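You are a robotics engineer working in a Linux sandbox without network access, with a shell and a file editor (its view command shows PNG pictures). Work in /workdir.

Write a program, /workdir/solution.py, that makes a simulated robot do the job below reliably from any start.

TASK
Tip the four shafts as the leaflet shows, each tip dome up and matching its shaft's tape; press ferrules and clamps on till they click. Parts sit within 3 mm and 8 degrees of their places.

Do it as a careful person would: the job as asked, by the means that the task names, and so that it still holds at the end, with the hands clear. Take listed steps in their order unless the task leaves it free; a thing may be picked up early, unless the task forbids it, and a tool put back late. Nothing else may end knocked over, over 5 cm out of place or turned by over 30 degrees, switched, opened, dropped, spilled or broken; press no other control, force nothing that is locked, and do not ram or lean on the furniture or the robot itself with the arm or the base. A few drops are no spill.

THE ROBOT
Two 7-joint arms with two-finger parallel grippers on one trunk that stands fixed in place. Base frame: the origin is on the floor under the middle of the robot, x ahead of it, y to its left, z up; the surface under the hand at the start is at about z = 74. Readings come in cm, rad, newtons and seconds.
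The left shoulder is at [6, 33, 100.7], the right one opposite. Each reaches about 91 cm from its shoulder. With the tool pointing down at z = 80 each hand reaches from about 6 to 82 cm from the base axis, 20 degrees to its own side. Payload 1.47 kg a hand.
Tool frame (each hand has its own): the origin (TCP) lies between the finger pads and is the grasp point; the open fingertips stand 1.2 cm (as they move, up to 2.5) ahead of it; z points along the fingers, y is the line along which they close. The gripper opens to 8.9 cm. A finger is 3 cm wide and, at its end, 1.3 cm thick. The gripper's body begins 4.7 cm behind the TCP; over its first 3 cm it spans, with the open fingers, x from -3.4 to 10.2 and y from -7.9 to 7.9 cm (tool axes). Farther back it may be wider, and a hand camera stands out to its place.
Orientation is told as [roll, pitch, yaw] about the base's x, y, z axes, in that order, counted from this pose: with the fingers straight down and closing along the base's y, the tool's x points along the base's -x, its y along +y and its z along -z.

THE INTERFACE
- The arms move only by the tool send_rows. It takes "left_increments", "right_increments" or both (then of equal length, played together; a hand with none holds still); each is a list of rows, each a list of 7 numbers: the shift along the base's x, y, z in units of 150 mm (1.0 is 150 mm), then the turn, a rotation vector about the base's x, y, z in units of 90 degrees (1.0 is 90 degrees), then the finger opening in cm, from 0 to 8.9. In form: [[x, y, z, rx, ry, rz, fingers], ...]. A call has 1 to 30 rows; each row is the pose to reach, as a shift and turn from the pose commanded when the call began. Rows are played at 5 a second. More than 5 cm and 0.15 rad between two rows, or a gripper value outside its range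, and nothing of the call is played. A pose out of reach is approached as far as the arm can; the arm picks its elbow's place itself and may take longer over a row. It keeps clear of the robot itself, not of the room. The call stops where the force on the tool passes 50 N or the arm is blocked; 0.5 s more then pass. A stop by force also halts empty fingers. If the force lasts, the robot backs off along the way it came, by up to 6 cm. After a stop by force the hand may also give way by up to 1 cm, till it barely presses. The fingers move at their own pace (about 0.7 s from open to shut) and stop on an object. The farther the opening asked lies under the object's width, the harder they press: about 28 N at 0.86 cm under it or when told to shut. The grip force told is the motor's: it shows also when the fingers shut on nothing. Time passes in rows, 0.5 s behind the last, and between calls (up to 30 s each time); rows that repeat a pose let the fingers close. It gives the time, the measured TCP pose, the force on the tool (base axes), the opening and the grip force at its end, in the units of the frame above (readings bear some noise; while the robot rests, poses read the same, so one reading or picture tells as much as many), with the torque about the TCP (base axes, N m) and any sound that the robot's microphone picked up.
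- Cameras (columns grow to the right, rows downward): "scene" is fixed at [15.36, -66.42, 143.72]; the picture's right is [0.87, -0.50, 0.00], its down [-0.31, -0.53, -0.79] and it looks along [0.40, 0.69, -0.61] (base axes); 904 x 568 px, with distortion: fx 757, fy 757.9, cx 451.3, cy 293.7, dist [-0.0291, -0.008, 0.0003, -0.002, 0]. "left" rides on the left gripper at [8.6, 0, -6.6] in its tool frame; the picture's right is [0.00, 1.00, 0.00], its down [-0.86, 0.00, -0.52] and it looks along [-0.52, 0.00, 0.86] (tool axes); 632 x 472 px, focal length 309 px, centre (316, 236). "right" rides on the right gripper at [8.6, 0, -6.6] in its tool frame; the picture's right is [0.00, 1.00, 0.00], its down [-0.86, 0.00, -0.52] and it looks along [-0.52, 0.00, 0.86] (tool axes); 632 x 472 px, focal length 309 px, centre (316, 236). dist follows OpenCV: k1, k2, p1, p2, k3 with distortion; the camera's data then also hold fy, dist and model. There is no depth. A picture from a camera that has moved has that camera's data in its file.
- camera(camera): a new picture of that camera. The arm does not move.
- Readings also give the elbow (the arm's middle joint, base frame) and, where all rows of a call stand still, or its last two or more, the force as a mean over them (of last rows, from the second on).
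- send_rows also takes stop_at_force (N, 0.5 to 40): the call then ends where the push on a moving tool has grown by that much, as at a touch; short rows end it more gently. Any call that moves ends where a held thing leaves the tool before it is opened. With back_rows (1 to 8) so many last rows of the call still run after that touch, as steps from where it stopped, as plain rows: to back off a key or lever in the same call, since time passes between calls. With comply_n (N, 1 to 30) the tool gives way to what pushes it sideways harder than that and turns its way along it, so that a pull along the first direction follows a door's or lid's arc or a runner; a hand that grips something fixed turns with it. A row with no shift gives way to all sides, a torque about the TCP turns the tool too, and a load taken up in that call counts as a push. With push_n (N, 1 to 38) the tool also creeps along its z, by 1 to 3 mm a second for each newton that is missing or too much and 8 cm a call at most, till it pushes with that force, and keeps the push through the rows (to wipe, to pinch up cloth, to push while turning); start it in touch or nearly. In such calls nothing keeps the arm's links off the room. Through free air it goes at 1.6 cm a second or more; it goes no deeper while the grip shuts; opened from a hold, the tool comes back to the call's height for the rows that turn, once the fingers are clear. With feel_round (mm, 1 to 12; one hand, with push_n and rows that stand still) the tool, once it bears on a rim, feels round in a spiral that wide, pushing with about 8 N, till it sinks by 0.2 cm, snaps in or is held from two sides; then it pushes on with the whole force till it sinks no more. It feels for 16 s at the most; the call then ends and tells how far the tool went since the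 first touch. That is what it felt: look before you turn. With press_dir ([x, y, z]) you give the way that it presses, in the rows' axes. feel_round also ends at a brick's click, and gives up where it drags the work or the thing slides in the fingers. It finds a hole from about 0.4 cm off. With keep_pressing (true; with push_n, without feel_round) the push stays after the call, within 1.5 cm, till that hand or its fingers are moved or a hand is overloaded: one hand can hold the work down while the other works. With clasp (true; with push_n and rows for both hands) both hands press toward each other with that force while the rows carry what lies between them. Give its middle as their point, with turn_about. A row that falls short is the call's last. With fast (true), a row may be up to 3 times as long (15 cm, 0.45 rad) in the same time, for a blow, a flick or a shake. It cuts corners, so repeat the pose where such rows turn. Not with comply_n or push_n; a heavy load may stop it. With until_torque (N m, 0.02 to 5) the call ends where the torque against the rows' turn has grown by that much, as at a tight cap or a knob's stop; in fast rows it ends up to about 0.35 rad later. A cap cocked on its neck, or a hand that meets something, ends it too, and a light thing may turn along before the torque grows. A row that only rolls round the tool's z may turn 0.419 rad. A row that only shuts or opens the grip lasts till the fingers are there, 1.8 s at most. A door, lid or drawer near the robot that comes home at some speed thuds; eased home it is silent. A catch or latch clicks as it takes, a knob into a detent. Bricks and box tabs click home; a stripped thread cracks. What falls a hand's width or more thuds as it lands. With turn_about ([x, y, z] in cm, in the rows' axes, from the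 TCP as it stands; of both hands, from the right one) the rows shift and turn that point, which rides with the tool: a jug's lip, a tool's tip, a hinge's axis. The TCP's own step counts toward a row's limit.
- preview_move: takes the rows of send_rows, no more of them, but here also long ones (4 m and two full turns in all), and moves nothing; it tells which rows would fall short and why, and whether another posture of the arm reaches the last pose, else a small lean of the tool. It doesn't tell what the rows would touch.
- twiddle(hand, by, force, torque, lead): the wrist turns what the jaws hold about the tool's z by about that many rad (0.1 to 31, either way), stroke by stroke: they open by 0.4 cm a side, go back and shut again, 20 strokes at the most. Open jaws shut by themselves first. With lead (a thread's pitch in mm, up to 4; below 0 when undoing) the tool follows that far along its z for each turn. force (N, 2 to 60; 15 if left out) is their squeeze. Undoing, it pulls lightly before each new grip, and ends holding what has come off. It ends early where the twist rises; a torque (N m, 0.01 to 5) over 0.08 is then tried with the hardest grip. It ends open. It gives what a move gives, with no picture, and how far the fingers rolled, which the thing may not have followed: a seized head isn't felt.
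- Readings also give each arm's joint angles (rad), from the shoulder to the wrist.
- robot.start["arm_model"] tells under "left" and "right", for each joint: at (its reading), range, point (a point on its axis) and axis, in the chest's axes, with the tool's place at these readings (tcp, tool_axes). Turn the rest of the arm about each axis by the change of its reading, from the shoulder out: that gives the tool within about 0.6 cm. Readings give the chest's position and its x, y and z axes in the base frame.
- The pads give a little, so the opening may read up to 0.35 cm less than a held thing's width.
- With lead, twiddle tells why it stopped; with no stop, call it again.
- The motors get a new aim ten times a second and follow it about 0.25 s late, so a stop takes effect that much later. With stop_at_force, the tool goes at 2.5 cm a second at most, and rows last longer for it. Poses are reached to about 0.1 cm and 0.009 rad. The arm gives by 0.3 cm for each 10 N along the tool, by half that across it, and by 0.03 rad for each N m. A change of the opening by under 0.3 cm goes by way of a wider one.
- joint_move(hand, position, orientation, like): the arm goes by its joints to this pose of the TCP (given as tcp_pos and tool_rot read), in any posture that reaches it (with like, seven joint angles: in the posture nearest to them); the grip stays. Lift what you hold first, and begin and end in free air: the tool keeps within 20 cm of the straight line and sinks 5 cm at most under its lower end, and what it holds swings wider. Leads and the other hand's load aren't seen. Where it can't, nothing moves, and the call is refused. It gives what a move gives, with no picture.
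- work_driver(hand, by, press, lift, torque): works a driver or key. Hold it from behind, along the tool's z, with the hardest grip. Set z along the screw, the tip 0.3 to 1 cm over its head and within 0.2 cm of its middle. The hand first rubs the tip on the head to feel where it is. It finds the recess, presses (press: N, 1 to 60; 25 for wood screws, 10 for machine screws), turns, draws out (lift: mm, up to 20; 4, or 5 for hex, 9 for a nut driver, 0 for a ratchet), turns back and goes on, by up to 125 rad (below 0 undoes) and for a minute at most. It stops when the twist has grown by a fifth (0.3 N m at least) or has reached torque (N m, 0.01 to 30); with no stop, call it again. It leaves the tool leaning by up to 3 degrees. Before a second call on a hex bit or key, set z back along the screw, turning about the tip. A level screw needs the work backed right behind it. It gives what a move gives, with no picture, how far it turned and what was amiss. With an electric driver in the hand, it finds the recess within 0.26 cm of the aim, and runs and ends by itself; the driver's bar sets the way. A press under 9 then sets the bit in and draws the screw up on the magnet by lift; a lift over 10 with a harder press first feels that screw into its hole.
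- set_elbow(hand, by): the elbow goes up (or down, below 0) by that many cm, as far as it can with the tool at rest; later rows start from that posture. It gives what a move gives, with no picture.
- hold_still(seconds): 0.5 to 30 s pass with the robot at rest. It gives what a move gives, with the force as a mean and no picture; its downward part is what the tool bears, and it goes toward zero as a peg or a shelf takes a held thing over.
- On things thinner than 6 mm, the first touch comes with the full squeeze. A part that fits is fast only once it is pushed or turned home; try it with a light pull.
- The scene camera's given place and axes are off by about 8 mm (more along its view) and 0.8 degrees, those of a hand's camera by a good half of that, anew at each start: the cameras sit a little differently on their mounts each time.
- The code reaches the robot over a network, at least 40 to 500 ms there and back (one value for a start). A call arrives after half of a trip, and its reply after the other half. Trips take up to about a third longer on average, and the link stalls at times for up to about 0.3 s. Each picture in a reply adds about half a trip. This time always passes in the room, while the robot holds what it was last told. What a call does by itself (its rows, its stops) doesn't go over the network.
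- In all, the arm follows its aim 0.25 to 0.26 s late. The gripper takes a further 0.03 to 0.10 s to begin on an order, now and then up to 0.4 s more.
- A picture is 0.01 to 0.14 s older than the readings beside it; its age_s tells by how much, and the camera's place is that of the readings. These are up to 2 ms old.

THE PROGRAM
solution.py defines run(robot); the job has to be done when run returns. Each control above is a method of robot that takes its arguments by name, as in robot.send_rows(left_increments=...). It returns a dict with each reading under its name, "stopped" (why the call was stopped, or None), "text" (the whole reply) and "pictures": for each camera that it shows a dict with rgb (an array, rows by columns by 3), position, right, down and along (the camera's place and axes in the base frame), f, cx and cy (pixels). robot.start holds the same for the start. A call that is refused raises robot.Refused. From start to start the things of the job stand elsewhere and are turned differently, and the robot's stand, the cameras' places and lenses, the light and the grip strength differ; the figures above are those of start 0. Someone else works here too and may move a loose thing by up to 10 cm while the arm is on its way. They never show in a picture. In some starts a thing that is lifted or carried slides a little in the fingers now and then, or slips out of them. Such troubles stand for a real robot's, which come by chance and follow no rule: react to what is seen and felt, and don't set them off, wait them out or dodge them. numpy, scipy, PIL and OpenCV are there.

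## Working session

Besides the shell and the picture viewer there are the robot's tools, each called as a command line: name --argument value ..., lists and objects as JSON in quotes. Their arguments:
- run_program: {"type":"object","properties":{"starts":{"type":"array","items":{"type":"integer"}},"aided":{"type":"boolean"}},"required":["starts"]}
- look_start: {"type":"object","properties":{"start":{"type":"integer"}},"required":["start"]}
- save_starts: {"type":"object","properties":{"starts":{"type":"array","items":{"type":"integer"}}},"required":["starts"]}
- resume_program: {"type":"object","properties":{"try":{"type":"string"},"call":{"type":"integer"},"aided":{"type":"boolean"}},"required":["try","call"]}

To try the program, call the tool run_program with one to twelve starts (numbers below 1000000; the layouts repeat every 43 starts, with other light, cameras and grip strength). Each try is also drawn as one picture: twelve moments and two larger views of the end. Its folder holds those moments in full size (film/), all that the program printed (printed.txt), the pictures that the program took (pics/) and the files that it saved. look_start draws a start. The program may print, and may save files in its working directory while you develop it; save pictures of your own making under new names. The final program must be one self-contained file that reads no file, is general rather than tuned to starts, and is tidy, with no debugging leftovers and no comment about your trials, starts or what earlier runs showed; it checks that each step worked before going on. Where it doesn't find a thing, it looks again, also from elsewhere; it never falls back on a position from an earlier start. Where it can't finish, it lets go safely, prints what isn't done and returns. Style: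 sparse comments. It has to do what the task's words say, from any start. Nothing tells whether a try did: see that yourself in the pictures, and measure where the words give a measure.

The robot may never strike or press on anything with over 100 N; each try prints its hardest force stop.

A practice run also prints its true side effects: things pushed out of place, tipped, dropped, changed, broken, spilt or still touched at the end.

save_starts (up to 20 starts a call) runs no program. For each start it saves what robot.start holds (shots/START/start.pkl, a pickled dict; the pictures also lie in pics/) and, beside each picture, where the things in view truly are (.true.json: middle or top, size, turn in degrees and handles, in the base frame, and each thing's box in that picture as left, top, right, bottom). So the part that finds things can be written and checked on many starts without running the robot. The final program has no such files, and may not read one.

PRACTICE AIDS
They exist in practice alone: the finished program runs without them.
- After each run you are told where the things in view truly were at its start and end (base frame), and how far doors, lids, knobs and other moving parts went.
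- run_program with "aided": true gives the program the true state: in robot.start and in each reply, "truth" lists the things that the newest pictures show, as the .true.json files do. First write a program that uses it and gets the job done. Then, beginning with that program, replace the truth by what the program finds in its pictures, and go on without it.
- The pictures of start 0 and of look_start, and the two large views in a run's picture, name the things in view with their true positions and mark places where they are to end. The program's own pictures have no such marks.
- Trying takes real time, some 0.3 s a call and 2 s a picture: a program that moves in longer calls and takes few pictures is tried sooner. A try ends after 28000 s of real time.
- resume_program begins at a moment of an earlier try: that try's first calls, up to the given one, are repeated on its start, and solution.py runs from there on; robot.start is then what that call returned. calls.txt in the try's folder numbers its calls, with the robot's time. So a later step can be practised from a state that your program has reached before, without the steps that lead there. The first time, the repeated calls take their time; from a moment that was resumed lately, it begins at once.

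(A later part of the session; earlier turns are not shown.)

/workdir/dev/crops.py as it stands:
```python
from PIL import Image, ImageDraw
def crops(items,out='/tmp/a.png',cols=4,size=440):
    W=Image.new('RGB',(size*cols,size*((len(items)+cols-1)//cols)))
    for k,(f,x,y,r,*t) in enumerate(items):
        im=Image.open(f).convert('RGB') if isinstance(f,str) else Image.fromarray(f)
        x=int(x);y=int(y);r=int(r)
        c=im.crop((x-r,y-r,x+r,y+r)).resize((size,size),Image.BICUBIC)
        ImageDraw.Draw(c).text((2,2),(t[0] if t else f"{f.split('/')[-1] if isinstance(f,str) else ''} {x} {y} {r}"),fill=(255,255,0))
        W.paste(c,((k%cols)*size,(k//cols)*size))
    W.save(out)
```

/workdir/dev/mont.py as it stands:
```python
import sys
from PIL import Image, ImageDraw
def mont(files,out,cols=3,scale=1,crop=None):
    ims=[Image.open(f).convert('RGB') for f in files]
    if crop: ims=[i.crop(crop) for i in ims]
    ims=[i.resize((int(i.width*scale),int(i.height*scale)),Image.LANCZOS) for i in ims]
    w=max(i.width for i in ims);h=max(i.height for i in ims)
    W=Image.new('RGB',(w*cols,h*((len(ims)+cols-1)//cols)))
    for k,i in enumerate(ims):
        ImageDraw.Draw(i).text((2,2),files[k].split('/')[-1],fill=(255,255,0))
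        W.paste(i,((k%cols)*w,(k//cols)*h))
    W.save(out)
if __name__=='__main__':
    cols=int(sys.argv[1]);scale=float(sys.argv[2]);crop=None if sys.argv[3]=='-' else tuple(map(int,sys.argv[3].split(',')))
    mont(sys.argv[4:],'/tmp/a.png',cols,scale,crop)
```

View /tmp/a.png

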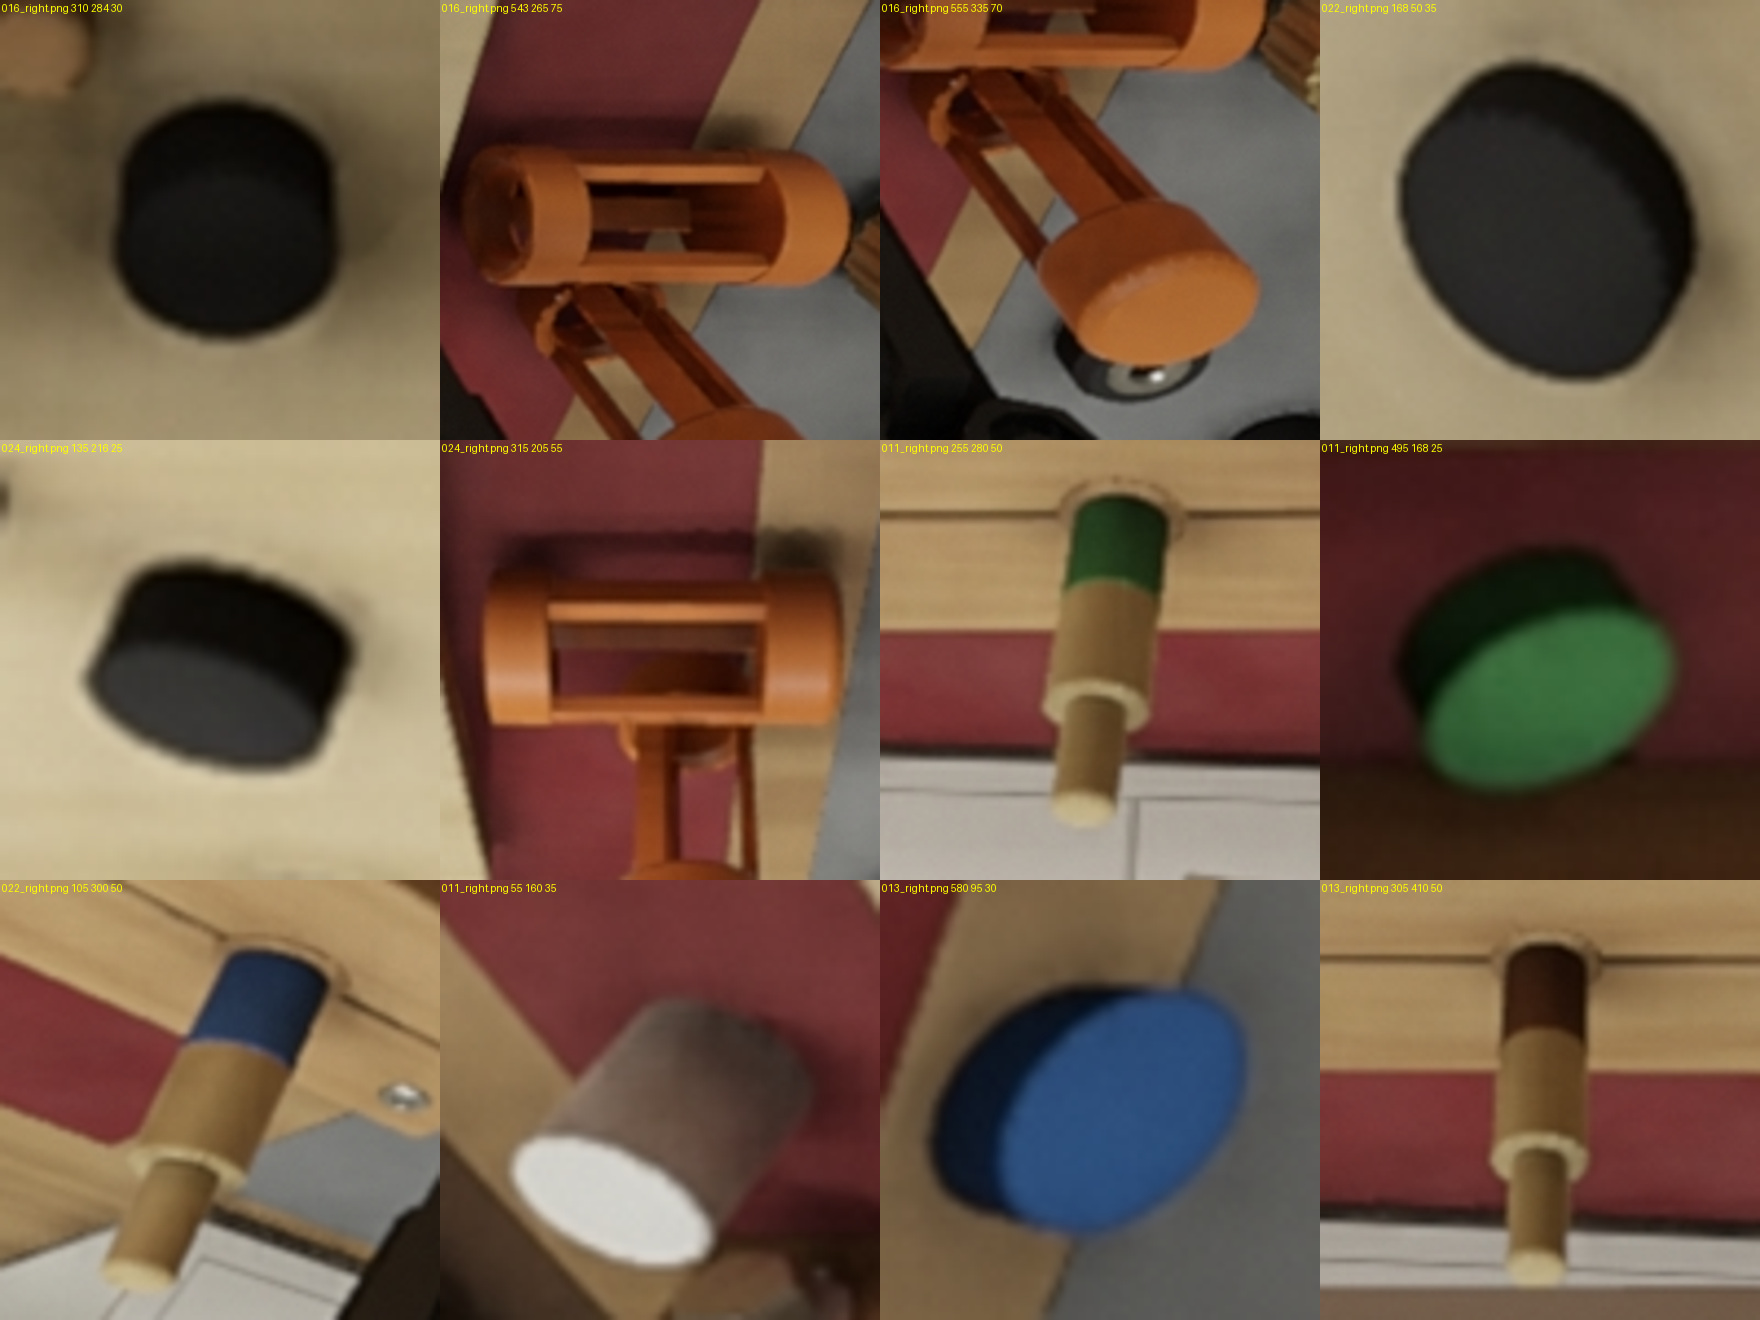

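```bash
cd /workdir; cat > dev/lib0.py <<'E'
import numpy as np, time, pickle, json
from scipy.spatial.transform import Rotation as Rot
R0=np.diag([-1.,1,-1])
def toolR(yaw=0,tilt=0):
    return Rot.from_euler('z',yaw,degrees=True).as_matrix()@Rot.from_euler('y',-tilt,degrees=True).as_matrix()@R0
class Arm:
    def __init__(s,robot,side):
        s.r=robot; s.side=side; s.last=robot.start; s.w=8.9; s.log=[]
        m=robot.start.get('arm_model')
        s.p=s.mp; s.R=s.mR
        if m:
            s.R=np.array(m[side]['tool_axes']).T; s.R=Rot.from_matrix(s.R).as_matrix()
            s.p=np.array(m[side]['tcp'])+robot.start['chest position']
    @property
    def mp(s): return np.array(s.last[s.side+'_tcp_pos'],float)
    @property
    def mR(s): return Rot.from_euler('xyz',s.last[s.side+'_tool_rot']).as_matrix()@R0
    def go(s,p=None,R=None,w=None,step=4.0,hold=0,**kw):
        p=s.p if p is None else np.array(p,float); R=s.R if R is None else R
        s.w=min(8.9,s.w if w is None else w)
        while True:
            d=p-s.p; rv=Rot.from_matrix(R@s.R.T).as_rotvec()
            n=int(max(1,np.ceil(np.linalg.norm(d)/step),np.ceil(np.linalg.norm(rv)/0.13)))
            fr=([k/n for k in range(1,n+1)]+[1.]*hold)[:30]
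            rows=[[float(v) for v in (*(d*f/15),*(rv*f/(np.pi/2)),s.w)] for f in fr]
            s.last=s.r.send_rows(**{s.side+'_increments':rows},**kw)
            s.p=s.p+d*fr[-1]; s.R=Rot.from_rotvec(rv*fr[-1]).as_matrix()@s.R
            extra=[l for l in s.last['text'].split('\n') if not l.startswith(('left','right','chest','t:'))]
            print('go',np.round(p,2),'err',np.round(s.mp-s.p,2),'ang',np.round(np.degrees(Rot.from_matrix(s.mR@s.R.T).as_rotvec()),2),'F',s.last[s.side+'_force'],s.last[s.side+'_wrist_torque'],'w',s.last[s.side+'_width'],s.last[s.side+'_gripper_force'],s.last['stopped'],'t',s.last['t'],extra)
            if s.last['stopped'] or 'push_n' in kw: s.p=s.mp
            if fr[-1]==1 or s.last['stopped']: return s.last
    def pic(s,name=None):
        r=s.r.camera(camera=s.side)
        s.log.append(dict(name=name,r=r,p=s.p.copy(),R=s.R.copy(),last={k:v for k,v in s.last.items() if k!='pictures'})); pickle.dump(s.log,open(f'log_{s.side}.pkl','wb'))
        return r
    def look(s,pt,dist,yaw,tilt,name=None,up=10):
        R=toolR(yaw,tilt); a=np.radians(31.1-up)
        cam=np.array(pt)-dist*(R@[-np.sin(a),0,np.cos(a)])
        s.go(cam-R@[8.6,0,-6.6],R,hold=1); return s.pic(name)
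E
cat dev/lib0.py > solution.py; cat >> solution.py <<'E'
def run(robot):
    L=Arm(robot,'left'); A=Arm(robot,'right')
    L.go([35,45,105],toolR())
    A.go([38,0,104],toolR(),hold=1); r=A.pic()
    th=[t for t in r['truth'] if any(w in t['name'] for w in ('cue tip','ferrule','clamp'))]
    for t in th:
        if t['tilt']>5 or 'cue tip' in t['name']:
            c=np.array(t['centre'])
            A.go([c[0],c[1],88],toolR())
            A.look(c,15,0,0,t,up=5)
            if t['tilt']>5:
                A.look(c,18,0,30,t,up=-5)
                A.look(c,17,60,25,t,up=-2)
                A.look(c,17,-60,25,t,up=-2)
                A.look(c,16,0,-15,t,up=12)
            A.go([c[0],c[1],88],toolR())
E
```

```text
(no output)
```

run_program --starts '[14,23,27,4]' --aided true

```text
start 14: the program ran to its end; ended at 50 s after 35 calls; force stops 0; side effects: none; picture: runs/004_start14/film.png
truly, at the start (base frame, cm): blue cue tip middle [28.0, -13.9, 74.7], turned 87.0 degrees; brown cue tip middle [41.1, 7.5, 74.4], turned 44.0 degrees; green cue tip middle [27.7, -18.8, 74.4], turned 116.0 degrees; black cue tip middle [34.2, 7.8, 74.4], turned 122.0 degrees; white ferrule middle [53.6, -11.3, 74.9], turned -61.0 degrees; orange tip clamp middle [34.9, 2.3, 77.3], turned -103.0 degrees; white ferrule middle [38.1, 9.7, 74.9], turned -172.0 degrees; orange tip clamp middle [45.0, -9.9, 76.3], turned -133.0 degrees; white ferrule middle [39.0, 2.5, 75.9], turned -149.0 degrees; orange tip clamp middle [39.6, -5.3, 77.3], turned 158.0 degrees; white ferrule middle [26.0, 11.1, 74.9], turned -86.0 degrees; orange tip clamp middle [43.9, 10.0, 76.3], turned -171.0 degrees; brass thumb nut middle [41.3, 19.5, 74.7], turned -90.0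 degrees; black rubber wheel middle [45.3, 14.3, 74.5], turned -90.0 degrees; brass thumb nut middle [37.3, 14.3, 74.7], turned -90.0 degrees; black rubber wheel middle [49.3, 19.5, 74.5], turned -90.0 degrees
truly, at the end (base frame, cm): blue cue tip middle [28.0, -13.9, 74.7], turned 87.0 degrees; brown cue tip middle [41.1, 7.5, 74.4], turned 44.0 degrees; green cue tip middle [27.7, -18.8, 74.4], turned 116.0 degrees; black cue tip middle [34.2, 7.8, 74.4], turned 122.0 degrees; white ferrule middle [53.6, -11.3, 74.9], turned -61.0 degrees; orange tip clamp middle [37.7, 0.8, 76.1], turned -113.0 degrees; white ferrule middle [38.1, 9.7, 74.9], turned -172.0 degrees; orange tip clamp middle [45.0, -9.9, 76.3], turned -133.0 degrees; white ferrule middle [39.0, 2.5, 75.9], turned -149.0 degrees; orange tip clamp middle [39.6, -5.3, 77.3], turned 158.0 degrees; white ferrule middle [26.0, 11.1, 74.9], turned -86.0 degrees; orange tip clamp middle [46.5, 11.9, 75.1], turned 132.0 degrees; brass thumb nut middle [37.3, 14.3, 74.7], turned -90.0 degrees; brass thumb nut middle [33.3, 19.5, 74.7], turned -90.0 degrees; brass thumb nut middle [41.3, 19.5, 74.7], turned -90.0 degrees; black rubber wheel middle [45.3, 14.3, 74.5], turned -90.0 degrees
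 8.5 []
go [ 22.29 -13.9   80.58] err [-0.    0.05 -0.01] ang [-0.05 -0.02 -0.2 ] F [1.2, 0.0, -0.3] [0.02, -0.01, 0.01] w 8.9 0.1 None t 10.7 []
go [ 26.08 -17.23  81.34] err [-3.73  3.19 -0.81] ang [  2.57  -4.44 -58.56] F [0.0, -0.1, 0.0] [-0.02, 0.01, 0.01] w 8.9 0.0 None t 11.9 []
go [ 26.08 -10.57  81.34] err [-3.75  3.35 -0.72] ang [ -5.19  -0.12 -58.54] F [0.0, 0.0, -0.1] [0.0, -0.01, -0.02] w 8.9 0.2 None t 16.5 []
go [ 33.45 -13.9   82.06] err [-3.55  3.32 -0.83] ang [-39.47  -4.44 -43.33] F [0.4, 0.1, 0.4] [-0.01, -0.01, 0.0] w 8.9 0.0 None t 19.7 []
go [ 28.  -13.9  88. ] err [-3.83  3.25 -0.89] ang [-27.27  -4.39 -52.14] F [-0.5, -1.4, 0.2] [0.01, 0.03, 0.01] w 8.9 0.1 None t 21.3 []
go [41.1  7.5 88. ] err [-3.57  3.37 -0.74] ang [-27.27  -4.39 -52.14] F [0.6, 0.8, -0.1] [-0.01, 0.04, -0.03] w 8.9 0.0 None t 23.4 []
go [43.1   7.5  81.27] err [-3.61  3.19 -0.76] ang [-27.33  -4.48 -52.27] F [0.2, -0.1, -1.2] [0.0, 0.0, -0.02] w 8.9 0.1 None t 24.7 []
go [35.39  7.5  80.28] err [-3.72  3.25 -0.64] ang [  2.48  -4.55 -58.45] F [0.0, -0.7, -0.3] [0.03, -0.01, 0.02] w 8.9 0.1 None t 26.9 []
go [39.18  4.17 81.04] err [-3.82  3.44 -0.76] ang [  2.53  -4.67 -58.63] F [-0.5, 0.7, 0.3] [0.0, -0.01, -0.04] w 8.9 0.1 None t 29.9 []
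go [39.18 10.83 81.04] err [-3.77  3.19 -0.82] ang [ -5.07  -0.21 -58.72] F [0.6, -0.2, -0.7] [-0.01, 0.04, 0.0] w 8.9 0.0 None t 34.5 []
go [46.55  7.5  81.76] err [-3.48  3.5  -0.33] ang [-38.81  -4.85 -43.41] F [1.8, 3.6, 4.9] [0.14, -0.16, 0.06] w 8.9 0.2 None t 37.9 []
go [41.1  7.5 88. ] err [-3.64  3.28 -1.01] ang [-27.26  -4.53 -52.15] F [0.5, -1.2, 0.0] [0.01, -0.01, 0.0] w 8.86 0.1 None t 39.8 []
go [ 27.7 -18.8  88. ] err [-3.68  3.21 -0.86] ang [-27.17  -4.43 -52.18] F [0.6, 0.2, 0.5] [-0.02, 0.02, 0.01] w 8.86 0.1 None t 42.2 []
go [ 29.7  -18.8   81.27] err [-3.74  3.24 -0.79] ang [-27.27  -4.39 -52.14] F [0.6, -0.2, -0.1] [-0.01, 0.02, 0.02] w 8.86 0.0 None t 43.5 []
go [ 27.7 -18.8  88. ] err [-3.74  3.35 -0.76] ang [-26.95  -4.54 -52.17] F [-0.7, -0.1, 0.2] [-0.02, -0.02, 0.02] w 8.86 0.1 None t 44.9 []
go [34.2  7.8 88. ] err [-3.69  3.26 -0.8 ] ang [-27.4   -4.52 -52.22] F [0.2, 0.5, 0.2] [-0.01, -0.02, 0.02] w 8.86 0.1 None t 47.0 []
go [36.2   7.8  81.27] err [-3.71  3.21 -0.68] ang [-27.27  -4.39 -52.14] F [-0.2, 0.1, -0.3] [-0.01, 0.0, -0.03] w 8.86 0.1 None t 48.3 []
go [34.2  7.8 88. ] err [-3.66  3.27 -0.79] ang [-26.92  -4.62 -52.17] F [-0.1, 0.0, -0.4] [0.03, -0.02, 0.0] w 8.86 0.1 None t 49.7 []

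start 23: the program ran to its end; ended at 45 s after 39 calls; force stops 0; side effects: none; picture: runs/004_start23/film.png
truly, at the start (base frame, cm): blue cue tip middle [31.8, 12.9, 74.4], turned 167.0 degrees; brown cue tip middle [44.9, 8.1, 74.4], turned 117.0 degrees; green cue tip middle [38.6, -14.2, 74.4], turned 28.0 degrees; black cue tip middle [28.7, -15.1, 74.4], turned 134.0 degrees; white ferrule middle [27.5, -6.2, 74.6], turned -90.0 degrees; orange tip clamp middle [29.2, 15.7, 76.3], turned 44.0 degrees; white ferrule middle [42.1, 14.7, 74.9], turned 50.0 degrees; orange tip clamp middle [37.4, 3.6, 77.3], turned -25.0 degrees; white ferrule middle [26.0, 9.9, 74.9], turned -49.0 degrees; orange tip clamp middle [44.3, -9.2, 76.3], turned 131.0 degrees; white ferrule middle [29.3, 3.0, 75.9], turned 147.0 degrees; orange tip clamp middle [33.1, -0.7, 77.3], turned -91.0 degrees; red arrow inlay middle [37.3, -23.5, 75.3], turned -86.0 degrees; black bar inlay middle [32.8, -20.9, 75.3], turned -6.0 degrees; red arrow inlay middle [37.3, -28.7, 75.3], turned -101.0 degrees; purple diamond inlay middle [32.8, -26.1, 75.3], turned 96.0 degrees
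truly, at the end (base frame, cm): blue cue tip middle [31.8, 12.9, 74.4], turned 167.0 degrees; brown cue tip middle [44.9, 8.1, 74.4], turned 117.0 degrees; green cue tip middle [38.6, -14.2, 74.4], turned 28.0 degrees; black cue tip middle [28.7, -15.1, 74.4], turned 134.0 degrees; white ferrule middle [27.5, -6.2, 74.6], turned -90.0 degrees; orange tip clamp middle [29.2, 15.7, 76.3], turned 44.0 degrees; white ferrule middle [42.1, 14.7, 74.9], turned 50.0 degrees; orange tip clamp middle [37.4, 3.6, 77.3], turned -25.0 degrees; white ferrule middle [26.0, 9.9, 74.9], turned -49.0 degrees; orange tip clamp middle [44.3, -9.2, 76.3], turned 131.0 degrees; white ferrule middle [29.3, 3.0, 75.9], turned 147.0 degrees; orange tip clamp middle [33.1, -0.7, 77.3], turned -91.0 degrees; black bar inlay middle [32.8, -20.9, 75.3], turned -6.0 degrees; tip parts board middle [36.2, 0.0, 74.8], turned -90.0 degrees; red arrow inlay middle [37.3, -23.5, 75.3], turned -86.0 degrees; purple diamond inlay middle [32.8, -26.1, 75.3], turned 96.0 degrees
1 ] ang [ 0.07 -0.2  -0.06] F [-0.7, 0.4, 0.3] [-0.02, -0.02, 0.01] w 8.87 0.0 None t 15.9 []
go [37.25 12.9  81.76] err [0.18 0.11 0.02] ang [-0.06 -0.22  0.07] F [1.1, 0.2, 0.3] [0.01, 0.01, 0.01] w 8.87 0.0 None t 18.8 []
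go [31.8 12.9 88. ] err [ 0.11 -0.01  0.  ] ang [ 0.06 -0.   -0.29] F [-0.1, -0.1, 1.4] [-0.03, 0.04, 0.0] w 8.87 0.0 None t 20.0 []
go [44.9  8.1 88. ] err [0.2  0.01 0.18] ang [0.06 0.11 0.06] F [1.1, -1.0, -0.3] [0.05, 0.03, -0.03] w 8.87 0.1 None t 21.5 []
go [46.9   8.1  81.27] err [0.03 0.05 0.13] ang [0.06 0.11 0.06] F [1.5, 0.1, 0.3] [0.02, -0.02, -0.02] w 8.87 0.1 None t 22.7 []
go [44.9  8.1 88. ] err [ 0.2  -0.11  0.11] ang [0.17 0.   0.06] F [-0.7, 0.4, 0.6] [-0.01, 0.01, 0.01] w 8.87 0.1 None t 23.9 []
go [ 38.6 -14.2  88. ] err [0.15 0.04 0.12] ang [0.17 0.   0.06] F [-0.3, 0.7, -0.2] [-0.01, -0.01, 0.0] w 8.87 0.1 None t 25.8 []
go [ 40.6  -14.2   81.27] err [0.17 0.14 0.02] ang [0.06 0.11 0.06] F [0.6, 0.5, -0.1] [0.02, 0.0, -0.02] w 8.87 0.0 None t 27.0 []
go [ 38.6 -14.2  88. ] err [0.09 0.01 0.12] ang [-0.06 -0.06 -0.  ] F [0.8, -0.2, 0.4] [0.02, 0.02, 0.04] w 8.87 0.1 None t 28.0 []
go [ 28.7 -15.1  88. ] err [0.29 0.27 0.23] ang [-0.06 -0.17 -0.  ] F [0.4, 0.3, -0.6] [-0.01, 0.01, -0.01] w 8.87 0.1 None t 29.2 []
go [ 30.7  -15.1   81.27] err [ 0.29  0.31 -0.04] ang [-0.    0.11  0.  ] F [-0.1, 0.0, -0.4] [0.0, -0.01, -0.03] w 8.87 0.0 None t 30.4 []
go [ 28.7 -15.1  88. ] err [0.28 0.19 0.  ] ang [ 0.23 -0.11 -0.06] F [0.8, 0.1, 0.3] [-0.01, 0.03, 0.01] w 8.87 0.0 None t 31.4 []
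go [27.5 -6.2 88. ] err [0.14 0.11 0.08] ang [-0.11  0.06  0.  ] F [0.7, 0.0, 0.3] [0.01, -0.03, -0.01] w 8.87 0.0 None t 32.8 []
go [29.5  -6.2  81.47] err [0.17 0.14 0.12] ang [-0.    0.17  0.  ] F [0.7, -0.6, 0.5] [-0.01, 0.03, 0.0] w 8.87 0.1 None t 33.9 []
go [21.79 -6.2  80.48] err [ 0.22  0.1  -0.09] ang [-0.1  -0.08 -0.11] F [-0.4, -0.8, 0.2] [-0.03, 0.05, -0.01] w 8.87 0.1 None t 35.8 []
go [25.58 -9.53 81.24] err [ 0.16  0.09 -0.04] ang [-0.09 -0.13  0.03] F [0.5, 0.5, 0.0] [-0.06, 0.03, 0.03] w 8.87 0.1 None t 38.5 []
go [25.58 -2.87 81.24] err [ 0.05 -2.78  0.05] ang [-0.    0.1  52.47] F [-0.9, 0.2, -0.4] [-0.04, -0.05, -0.01] w 8.87 0.1 None t 41.1 []
go [32.95 -6.2  81.96] err [ 0.12 -2.89  0.02] ang [3.367e+01 1.000e-02 4.035e+01] F [0.5, 0.1, -0.9] [-0.04, 0.0, 0.0] w 8.87 0.1 None t 44.0 []
go [27.5 -6.2 88. ] err [ 0.09 -3.02  0.  ] ang [22.48 -0.15 47.38] F [0.1, 0.4, 1.3] [-0.04, 0.03, -0.01] w 8.87 0.0 None t 45.2 []

start 27: the program ran to its end; ended at 60 s after 47 calls; force stops 0; side effects: none; picture: runs/004_start27/film.png
truly, at the start (base frame, cm): blue cue tip middle [32.3, -11.6, 74.4], turned 9.0 degrees; brown cue tip middle [21.6, 13.1, 74.4], turned 41.0 degrees; green cue tip middle [24.6, 8.8, 75.7], turned -96.0 degrees; black cue tip middle [27.3, -1.1, 75.8], turned 164.0 degrees; white ferrule middle [37.2, 14.1, 74.9], turned -25.0 degrees; orange tip clamp middle [28.5, -13.6, 76.3], turned -31.0 degrees; white ferrule middle [32.4, 14.6, 74.9], turned 59.0 degrees; orange tip clamp middle [33.2, 5.6, 77.3], turned -128.0 degrees; white ferrule middle [37.6, -12.4, 74.6], turned 0.0 degrees; orange tip clamp middle [39.7, -5.9, 76.3], turned -44.0 degrees; white ferrule middle [24.0, -14.1, 74.9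], turned -99.0 degrees; orange tip clamp middle [34.2, -15.0, 76.3], turned -31.0 degrees; red arrow inlay middle [32.3, -23.5, 75.3], turned -86.0 degrees; red arrow inlay middle [32.3, -28.7, 75.3], turned -101.0 degrees; black bar inlay middle [27.8, -20.9, 75.3], turned -6.0 degrees; finished inlay sample middle [49.8, -36.5, 77.4], turned -90.0 degrees
truly, at the end (base frame, cm): blue cue tip middle [32.3, -11.6, 74.4], turned 9.0 degrees; brown cue tip middle [21.6, 13.1, 74.4], turned 41.0 degrees; green cue tip middle [24.6, 8.8, 75.7], turned -96.0 degrees; black cue tip middle [27.3, -1.1, 75.8], turned 164.0 degrees; white ferrule middle [37.2, 14.1, 74.9], turned -25.0 degrees; orange tip clamp middle [28.5, -13.6, 76.3], turned -31.0 degrees; white ferrule middle [32.4, 14.6, 74.9], turned 59.0 degrees; orange tip clamp middle [33.2, 5.6, 77.3], turned -128.0 degrees; white ferrule middle [37.6, -12.4, 74.6], turned 0.0 degrees; orange tip clamp middle [39.7, -5.9, 76.3], turned -44.0 degrees; white ferrule middle [24.0, -14.1, 74.9], turned -99.0 degrees; orange tip clamp middle [34.2, -15.0, 76.3], turned -31.0 degrees; red arrow inlay middle [32.3, -23.5, 75.3], turned -86.0 degrees; black bar inlay middle [27.8, -20.9, 75.3], turned -6.0 degrees; tip parts board middle [31.2, 0.0, 74.8], turned -90.0 degrees; purple diamond inlay middle [27.8, -26.1, 75.3], turned 96.0 degrees
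 [-0.2, -0.6, 0.2] [0.03, -0.02, -0.03] w 8.86 0.1 None t 18.1 []
go [22.68  5.47 82.34] err [ 0.03 -0.02  0.11] ang [ 0.04  0.22 -0.26] F [0.0, -0.4, 0.9] [0.03, -0.03, -0.02] w 8.86 0.1 None t 20.7 []
go [22.68 12.13 82.34] err [-0.16  0.12  0.03] ang [ 0.09 -0.13  0.26] F [0.9, -0.2, -0.2] [0.0, -0.01, -0.02] w 8.86 0.1 None t 25.0 []
go [30.05  8.8  83.06] err [-0.09  0.04  0.1 ] ang [ 0.33  0.13 -0.03] F [0.0, 0.2, 0.1] [0.02, -0.01, -0.02] w 8.86 0.1 None t 27.8 []
go [24.6  8.8 88. ] err [-0.01  0.24  0.02] ang [ 0.11  0.   -0.  ] F [-0.7, 0.3, -0.6] [0.02, -0.02, 0.01] w 8.86 0.0 None t 29.3 []
go [27.3 -1.1 88. ] err [0.13 0.12 0.19] ang [ 0.4  -0.06  0.11] F [0.1, 0.1, 0.2] [0.0, 0.01, 0.03] w 8.86 0.0 None t 30.5 []
go [29.3  -1.1  82.67] err [ 0.13 -0.13  0.02] ang [ 0.11  0.06 -0.06] F [-0.4, -1.3, 0.4] [0.01, -0.03, -0.01] w 8.86 0.0 None t 31.6 []
go [21.59 -1.1  81.68] err [ 0.15 -0.05  0.11] ang [ 0.2  -0.14  0.11] F [0.9, -0.7, 0.4] [-0.01, -0.02, 0.0] w 8.86 0.1 None t 33.5 []
go [25.38 -4.43 82.44] err [-0.08  0.02 -0.01] ang [-0.06  0.16 -0.02] F [-0.6, -0.1, -0.8] [0.04, 0.0, -0.03] w 8.86 0.1 None t 36.1 []
go [25.38  2.23 82.44] err [-0.16  0.18  0.23] ang [ 0.04 -0.15  0.03] F [0.4, 0.2, 0.7] [-0.02, -0.01, -0.01] w 8.86 0.1 None t 40.4 []
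go [32.75 -1.1  83.16] err [-0.1   0.17  0.07] ang [ 0.33 -0.16 -0.09] F [-0.1, -0.5, 0.1] [0.02, 0.01, 0.0] w 8.86 0.0 None t 43.3 []
go [27.3 -1.1 88. ] err [0.02 0.04 0.06] ang [ 0.4  -0.23 -0.23] F [0.0, -0.5, -0.2] [0.01, 0.04, 0.01] w 8.86 0.0 None t 44.5 []
go [ 37.6 -12.4  88. ] err [0.02 0.07 0.26] ang [0.17 0.   0.11] F [0.0, 0.6, 0.6] [-0.01, 0.0, 0.01] w 8.86 0.0 None t 45.9 []
go [ 39.6  -12.4   81.47] err [-0.    0.21  0.1 ] ang [-0.11  0.   -0.06] F [-0.8, 0.5, 0.5] [-0.03, -0.01, 0.01] w 8.86 0.0 None t 47.0 []
go [ 31.89 -12.4   80.48] err [-0.01  0.07  0.08] ang [ 0.15  0.15 -0.14] F [-0.6, 0.7, 0.4] [0.02, 0.02, 0.0] w 8.86 0.0 None t 48.9 []
go [ 35.68 -15.73  81.24] err [-0.06  0.11 -0.01] ang [ 0.08 -0.05  0.05] F [0.0, -0.1, -0.3] [0.05, 0.01, 0.02] w 8.86 0.0 None t 51.6 []
go [35.68 -9.07 81.24] err [-0.19  0.16  0.02] ang [-0.01  0.05 -0.07] F [-0.1, -0.8, -0.1] [0.0, 0.0, 0.03] w 8.86 0.1 None t 55.9 []
go [ 43.05 -12.4   81.96] err [0.01 0.08 0.04] ang [ 0.17 -0.1  -0.16] F [0.4, 0.4, 0.0] [0.04, 0.03, 0.01] w 8.86 0.0 None t 58.8 []
go [ 37.6 -12.4  88. ] err [-0.1  -0.05  0.02] ang [ 0.23 -0.23 -0.17] F [-0.1, -0.4, 0.3] [0.02, 0.02, -0.03] w 8.86 0.0 None t 60.0 []

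start 4: the program ran to its end; ended at 34 s after 27 calls; force stops 0; side effects: none; picture: runs/004_start4/film.png
truly, at the start (base frame, cm): blue cue tip middle [50.2, 5.6, 74.4], turned -88.0 degrees; brown cue tip middle [45.6, 15.0, 74.4], turned 9.0 degrees; green cue tip middle [42.2, 4.4, 75.4], turned -120.0 degrees; black cue tip middle [45.9, 12.0, 74.4], turned -159.0 degrees; white ferrule middle [43.0, -15.2, 74.9], turned 150.0 degrees; orange tip clamp middle [47.9, -3.5, 77.3], turned -90.0 degrees; white ferrule middle [35.2, -15.0, 74.9], turned -93.0 degrees; orange tip clamp middle [40.7, 14.5, 76.3], turned -132.0 degrees; white ferrule middle [32.5, 13.7, 74.9], turned -71.0 degrees; orange tip clamp middle [31.8, -13.8, 76.3], turned -88.0 degrees; white ferrule middle [42.0, -2.4, 75.9], turned 76.0 degrees; orange tip clamp middle [31.9, 8.4, 76.3], turned 94.0 degrees; red arrow inlay middle [42.3, -23.5, 75.3], turned -86.0 degrees; red arrow inlay middle [42.3, -28.7, 75.3], turned -101.0 degrees; purple diamond inlay middle [37.8, -26.1, 75.3], turned 96.0 degrees; black bar inlay middle [37.8, -20.9, 75.3], turned -6.0 degrees
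truly, at the end (base frame, cm): blue cue tip middle [50.2, 5.6, 74.4], turned -88.0 degrees; brown cue tip middle [45.6, 15.0, 74.4], turned 9.0 degrees; green cue tip middle [42.2, 4.4, 75.4], turned -120.0 degrees; black cue tip middle [45.9, 12.0, 74.4], turned -159.0 degrees; white ferrule middle [43.0, -15.2, 74.9], turned 150.0 degrees; orange tip clamp middle [47.9, -3.5, 77.3], turned -90.0 degrees; white ferrule middle [35.2, -15.0, 74.9], turned -93.0 degrees; orange tip clamp middle [40.7, 14.5, 76.3], turned -132.0 degrees; white ferrule middle [32.5, 13.7, 74.9], turned -71.0 degrees; orange tip clamp middle [31.8, -13.8, 76.3], turned -88.0 degrees; white ferrule middle [42.0, -2.4, 75.9], turned 76.0 degrees; orange tip clamp middle [31.9, 8.4, 76.3], turned 94.0 degrees; brass thumb nut middle [42.3, 19.3, 74.7], turned -90.0 degrees; black rubber wheel middle [50.3, 19.3, 74.5], turned -90.0 degrees; brass thumb nut middle [46.3, 24.5, 74.7], turned -90.0 degrees; tip parts board middle [41.2, 0.0, 74.8], turned -90.0 degrees
go [ 35.  45. 105.] err [ 0.15 -0.06  0.14] ang [-0.11 -0.11 -0.06] F [1.0, -0.1, -0.5] [0.02, 0.0, 0.0] w 8.9 0.1 None t 2.0 []
go [ 38.   0. 104.] err [ 0.12 -0.17  0.01] ang [ 0.06  0.   -0.  ] F [-0.2, -0.5, -0.5] [0.0, 0.0, 0.03] w 8.87 0.1 None t 4.5 []
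go [50.2  5.6 88. ] err [0.05 0.   0.03] ang [-0.06  0.11  0.  ] F [1.0, 0.2, 0.0] [-0.06, 0.01, 0.02] w 8.87 0.0 None t 6.5 []
go [52.2   5.6  81.27] err [-0.02  0.07 -0.11] ang [ 0.06 -0.    0.  ] F [-0.4, -0.3, -0.8] [-0.01, 0.0, 0.02] w 8.87 0.0 None t 7.8 []
go [50.2  5.6 88. ] err [ 0.26 -0.08 -0.05] ang [ 0.06 -0.    0.  ] F [-0.6, 0.7, -0.5] [-0.03, -0.02, -0.01] w 8.87 0.1 None t 9.2 []
go [45.6 15.  88. ] err [0.06 0.06 0.02] ang [-0.06  0.   -0.  ] F [-0.2, -0.5, 1.0] [0.05, 0.03, -0.01] w 8.87 0.1 None t 10.5 []
go [47.6  15.   81.27] err [-0.   -0.13  0.06] ang [ 0.06  0.11 -0.  ] F [-0.3, 0.0, -0.9] [-0.03, 0.02, -0.02] w 8.87 0.1 None t 11.8 []
go [45.6 15.  88. ] err [ 0.07 -0.21  0.07] ang [ 0.06 -0.    0.  ] F [0.0, -0.1, -0.1] [-0.02, 0.0, -0.01] w 8.87 0.1 None t 13.2 []
go [42.2  4.4 88. ] err [ 0.1  -0.2   0.12] ang [ 0.17 -0.    0.  ] F [1.0, 1.1, -0.7] [0.02, 0.0, -0.02] w 8.87 0.0 None t 14.6 []
go [44.2   4.4  82.27] err [ 0.23 -0.24  0.13] ang [-0.06  0.11  0.  ] F [0.0, -1.3, -0.4] [0.0, 0.02, 0.02] w 8.87 0.1 None t 15.9 []
go [36.49  4.4  81.28] err [ 0.29 -0.03  0.17] ang [ 0.2   0.03 -0.23] F [0.7, 0.4, 0.2] [0.02, 0.0, -0.01] w 8.87 0.0 None t 18.2 []
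go [40.28  1.07 82.04] err [ 0.09  0.05 -0.07] ang [ 0.26 -0.09  0.13] F [0.1, 0.5, 0.1] [0.01, -0.03, 0.02] w 8.87 0.1 None t 21.3 []
go [40.28  7.73 82.04] err [ 0.23 -0.06  0.01] ang [ 0.02  0.01 -0.16] F [0.5, 0.5, 0.2] [0.0, 0.04, 0.01] w 8.87 0.0 None t 25.7 []
go [47.65  4.4  82.76] err [0.18 0.11 0.02] ang [ 0.    0.07 -0.17] F [0.6, 0.3, -0.3] [0.0, 0.02, 0.03] w 8.87 0.2 None t 28.9 []
go [42.2  4.4 88. ] err [ 0.12 -0.12 -0.28] ang [ 0.06 -0.17 -0.06] F [-0.5, -0.6, -1.0] [0.01, 0.02, -0.01] w 8.87 0.1 None t 30.5 []
go [45.9 12.  88. ] err [ 0.07 -0.03 -0.11] ang [ 0.11 -0.06 -0.06] F [0.6, -0.3, 0.4] [-0.01, 0.0, 0.01] w 8.87 0.0 None t 31.8 []
go [47.9  12.   81.27] err [ 0.14  0.08 -0.05] ang [ 0.17 -0.17 -0.06] F [1.0, 0.7, 0.6] [0.06, -0.03, 0.01] w 8.87 0.0 None t 33.0 []
go [45.9 12.  88. ] err [ 0.16  0.07 -0.07] ang [ 0.06 -0.23 -0.11] F [0.7, -0.3, 0.3] [-0.02, 0.01, 0.0] w 8.87 0.0 None t 34.3 []
```

```bash
cd /workdir; cat > dev/geo.py <<'E'
import numpy as np
def proj(pic,P):
    d=np.asarray(P,float)-pic['position']; z=d@pic['along']
    return np.stack([pic['cx']+pic['f']*(d@pic['right'])/z,pic['cy']+pic['f']*(d@pic['down'])/z],-1),z
E
PYTHONPATH=dev python3 - <<'E'
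import pickle,numpy as np
from crops import *; from geo import *
it=[]
for s in [4,23,27,14]:
    L=pickle.load(open(f'runs/004_start{s}/log_right.pkl','rb'))
    for e in L:
        t=e['name']
        if not t: continue
        if np.linalg.norm(e['p']-e['last']['right_tcp_pos'])>1:
            if not globals().get('shown%d'%s): print(e['last']['text'][-900:]); globals()['shown%d'%s]=1
            continue
        p=e['r']['pictures']['right']; (x,y),z=proj(p,t['centre'])
        it.append((p['rgb'],x,y,309*1.5/z,f"{s} {t['name']} {t['tilt']}"))
print(len(it))
crops(it,cols=8,size=235)
E
```

```text
left_tcp_pos: [35.0, 45.01, 104.95]
left_tool_rot: [0.001, 0.0, -0.002]
left_force: [0.9, 0.1, -0.4]
left_wrist_torque: [0.0, 0.01, 0.03]
left_width: 8.85
left_gripper_force: 0.1
left_joint angles: [0.829, -0.951, -0.771, 2.267, -0.606, 1.646, -2.88]
left_elbow: [-6.01, 51.29, 120.63]
right_tcp_pos: [25.63, -5.65, 81.29]
right_tool_rot: [-0.001, -0.435, -0.131]
right_force: [-0.9, 0.2, -0.4]
right_wrist_torque: [-0.04, -0.05, -0.01]
right_width: 8.87
right_gripper_force: 0.1
right_joint angles: [-0.686, -1.136, 1.484, 2.442, -2.023, -0.871, 0.225]
right_elbow: [-11.04, -12.32, 113.46]
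right hand out of reach, approached as far as the arm can: row 10 (row 10: the arm would meet the robot's body; short by 0.2 cm and 0.052 rad)
right joints allow a turn about the tool's z of: [0.0, -4.189]
chest position: [-0.1, -0.06, 100.67]
chest axes: [[1.0, 0.0, 0.0], [0.0, 1.0, 0.0], [0.0, 0.0, 1.0]]
t: 11.9
left_tcp_pos: [35.19, 44.97, 105.08]
left_tool_rot: [0.0, -0.001, 0.001]
left_force: [-0.3, 0.0, 0.1]
left_wrist_torque: [0.0, 0.0, -0.04]
left_width: 8.88
left_gripper_force: 0.0
left_joint angles: [0.716, -0.869, -0.73, 2.276, -0.534, 1.587, -2.958]
left_elbow: [-6.7, 48.65, 122.75]
right_tcp_pos: [22.35, -14.04, 80.53]
right_tool_rot: [-0.001, -0.522, 0.025]
right_force: [0.0, -0.1, 0.0]
right_wrist_torque: [-0.02, 0.01, 0.01]
right_width: 8.9
right_gripper_force: 0.0
right_joint angles: [1.175, -0.562, -0.14, 3.135, -1.133, 0.574, -1.136]
right_elbow: [2.19, -43.97, 128.11]
right hand out of reach, approached as far as the arm can: row 1 (row 1: the arm would meet the robot's body; short by 0.5 cm and 0.087 rad)
right joints allow a turn about the tool's z of: [1.92, -1.92]
chest position: [-0.0, -0.03, 100.7]
chest axes: [[1.0, 0.0, 0.0], [0.0, 1.0, 0.0], [0.0, 0.0, 1.0]]
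38
```

View /tmp/a.png

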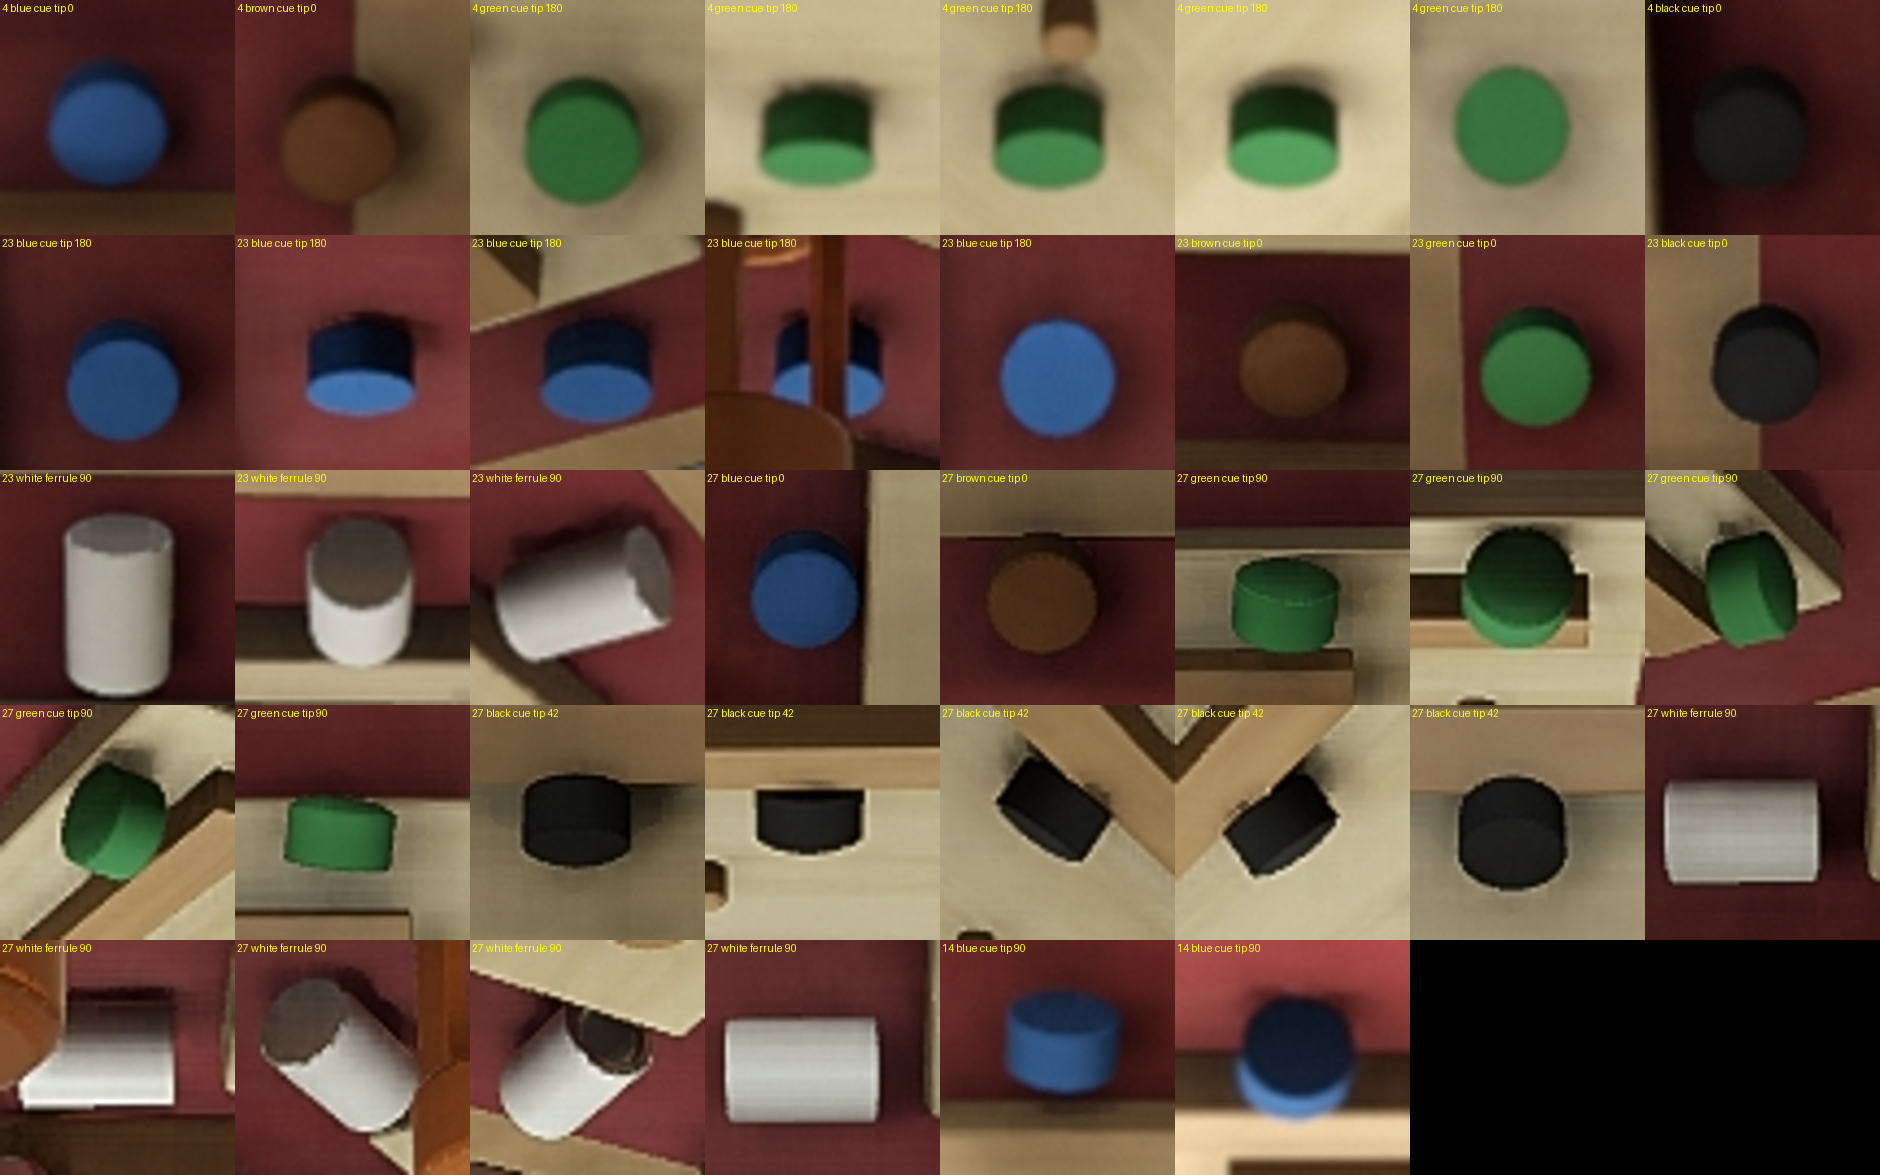

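```bash
cd /workdir; python3 dev/mont.py 4 0.74 0,230,632,472 $(for s in 0 1 2 3 4 5 6 7; do echo shots/$s/pics/000_right.png shots/$s/pics/000_left.png; done); sed -i "s/^            print('go'/            print(file=LOG,flush=True,*('go'/; s/s.last\['t'\],extra)/s.last['t'],extra))/; s/^R0=/LOG=open('log.txt','w')\nR0=/" dev/lib0.py; sed -i "s/if not l.startswith(('left','right','chest','t:'))/if not l.startswith(('left_','right_','chest','t:','left joints','right joints'))/" dev/lib0.py
cat dev/lib0.py > solution.py; cat >> solution.py <<'E'
def run(robot):
    L=Arm(robot,'left'); A=Arm(robot,'right')
    L.go([35,45,105],toolR())
    c=np.array([42,0,88.])
    for d in [(5,0,0),(-5,0,0),(0,5,0),(0,-5,0),(0,0,5),(0,0,-3),(.3,0,0),(-.3,0,0)]:
        A.go(c+d,toolR()); A.go(c,toolR(),hold=1); A.pic('rep')
    A.pic('rep')
    robot.hold_still(seconds=1); A.pic('rep')
    A.go(c+[5,0,0],toolR()); A.go(c,toolR()); A.pic('rep'); A.pic('rep')
    for y in [30,-30]:
        A.go(c,toolR(y)); A.go(c,toolR(),hold=1); A.pic('rep')
    for d in [(.1,0,0),(.2,0,0),(.2,.1,0),(.2,.1,.1)]:
        A.go(c+d,toolR(),hold=1); A.pic('small')
    for p,y,t in [((48,0,86),0,0),((42,8,88),0,0),((42,-8,88),0,0),((42,0,96),0,0),((42,0,88),45,0),((42,0,88),90,0),((42,0,88),-45,0),((42,0,88),-90,0),((40,0,88),0,25),((46,0,88),0,-20),((52,0,88),0,-45),((46,0,84),0,0)]:
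        A.go(p,toolR(y,t),hold=1); A.pic('ba')
    for w in [7,5,3,2,1.3,0]:
        A.go(w=w,hold=2); A.pic('w')
E
```

```text
(no output)
```

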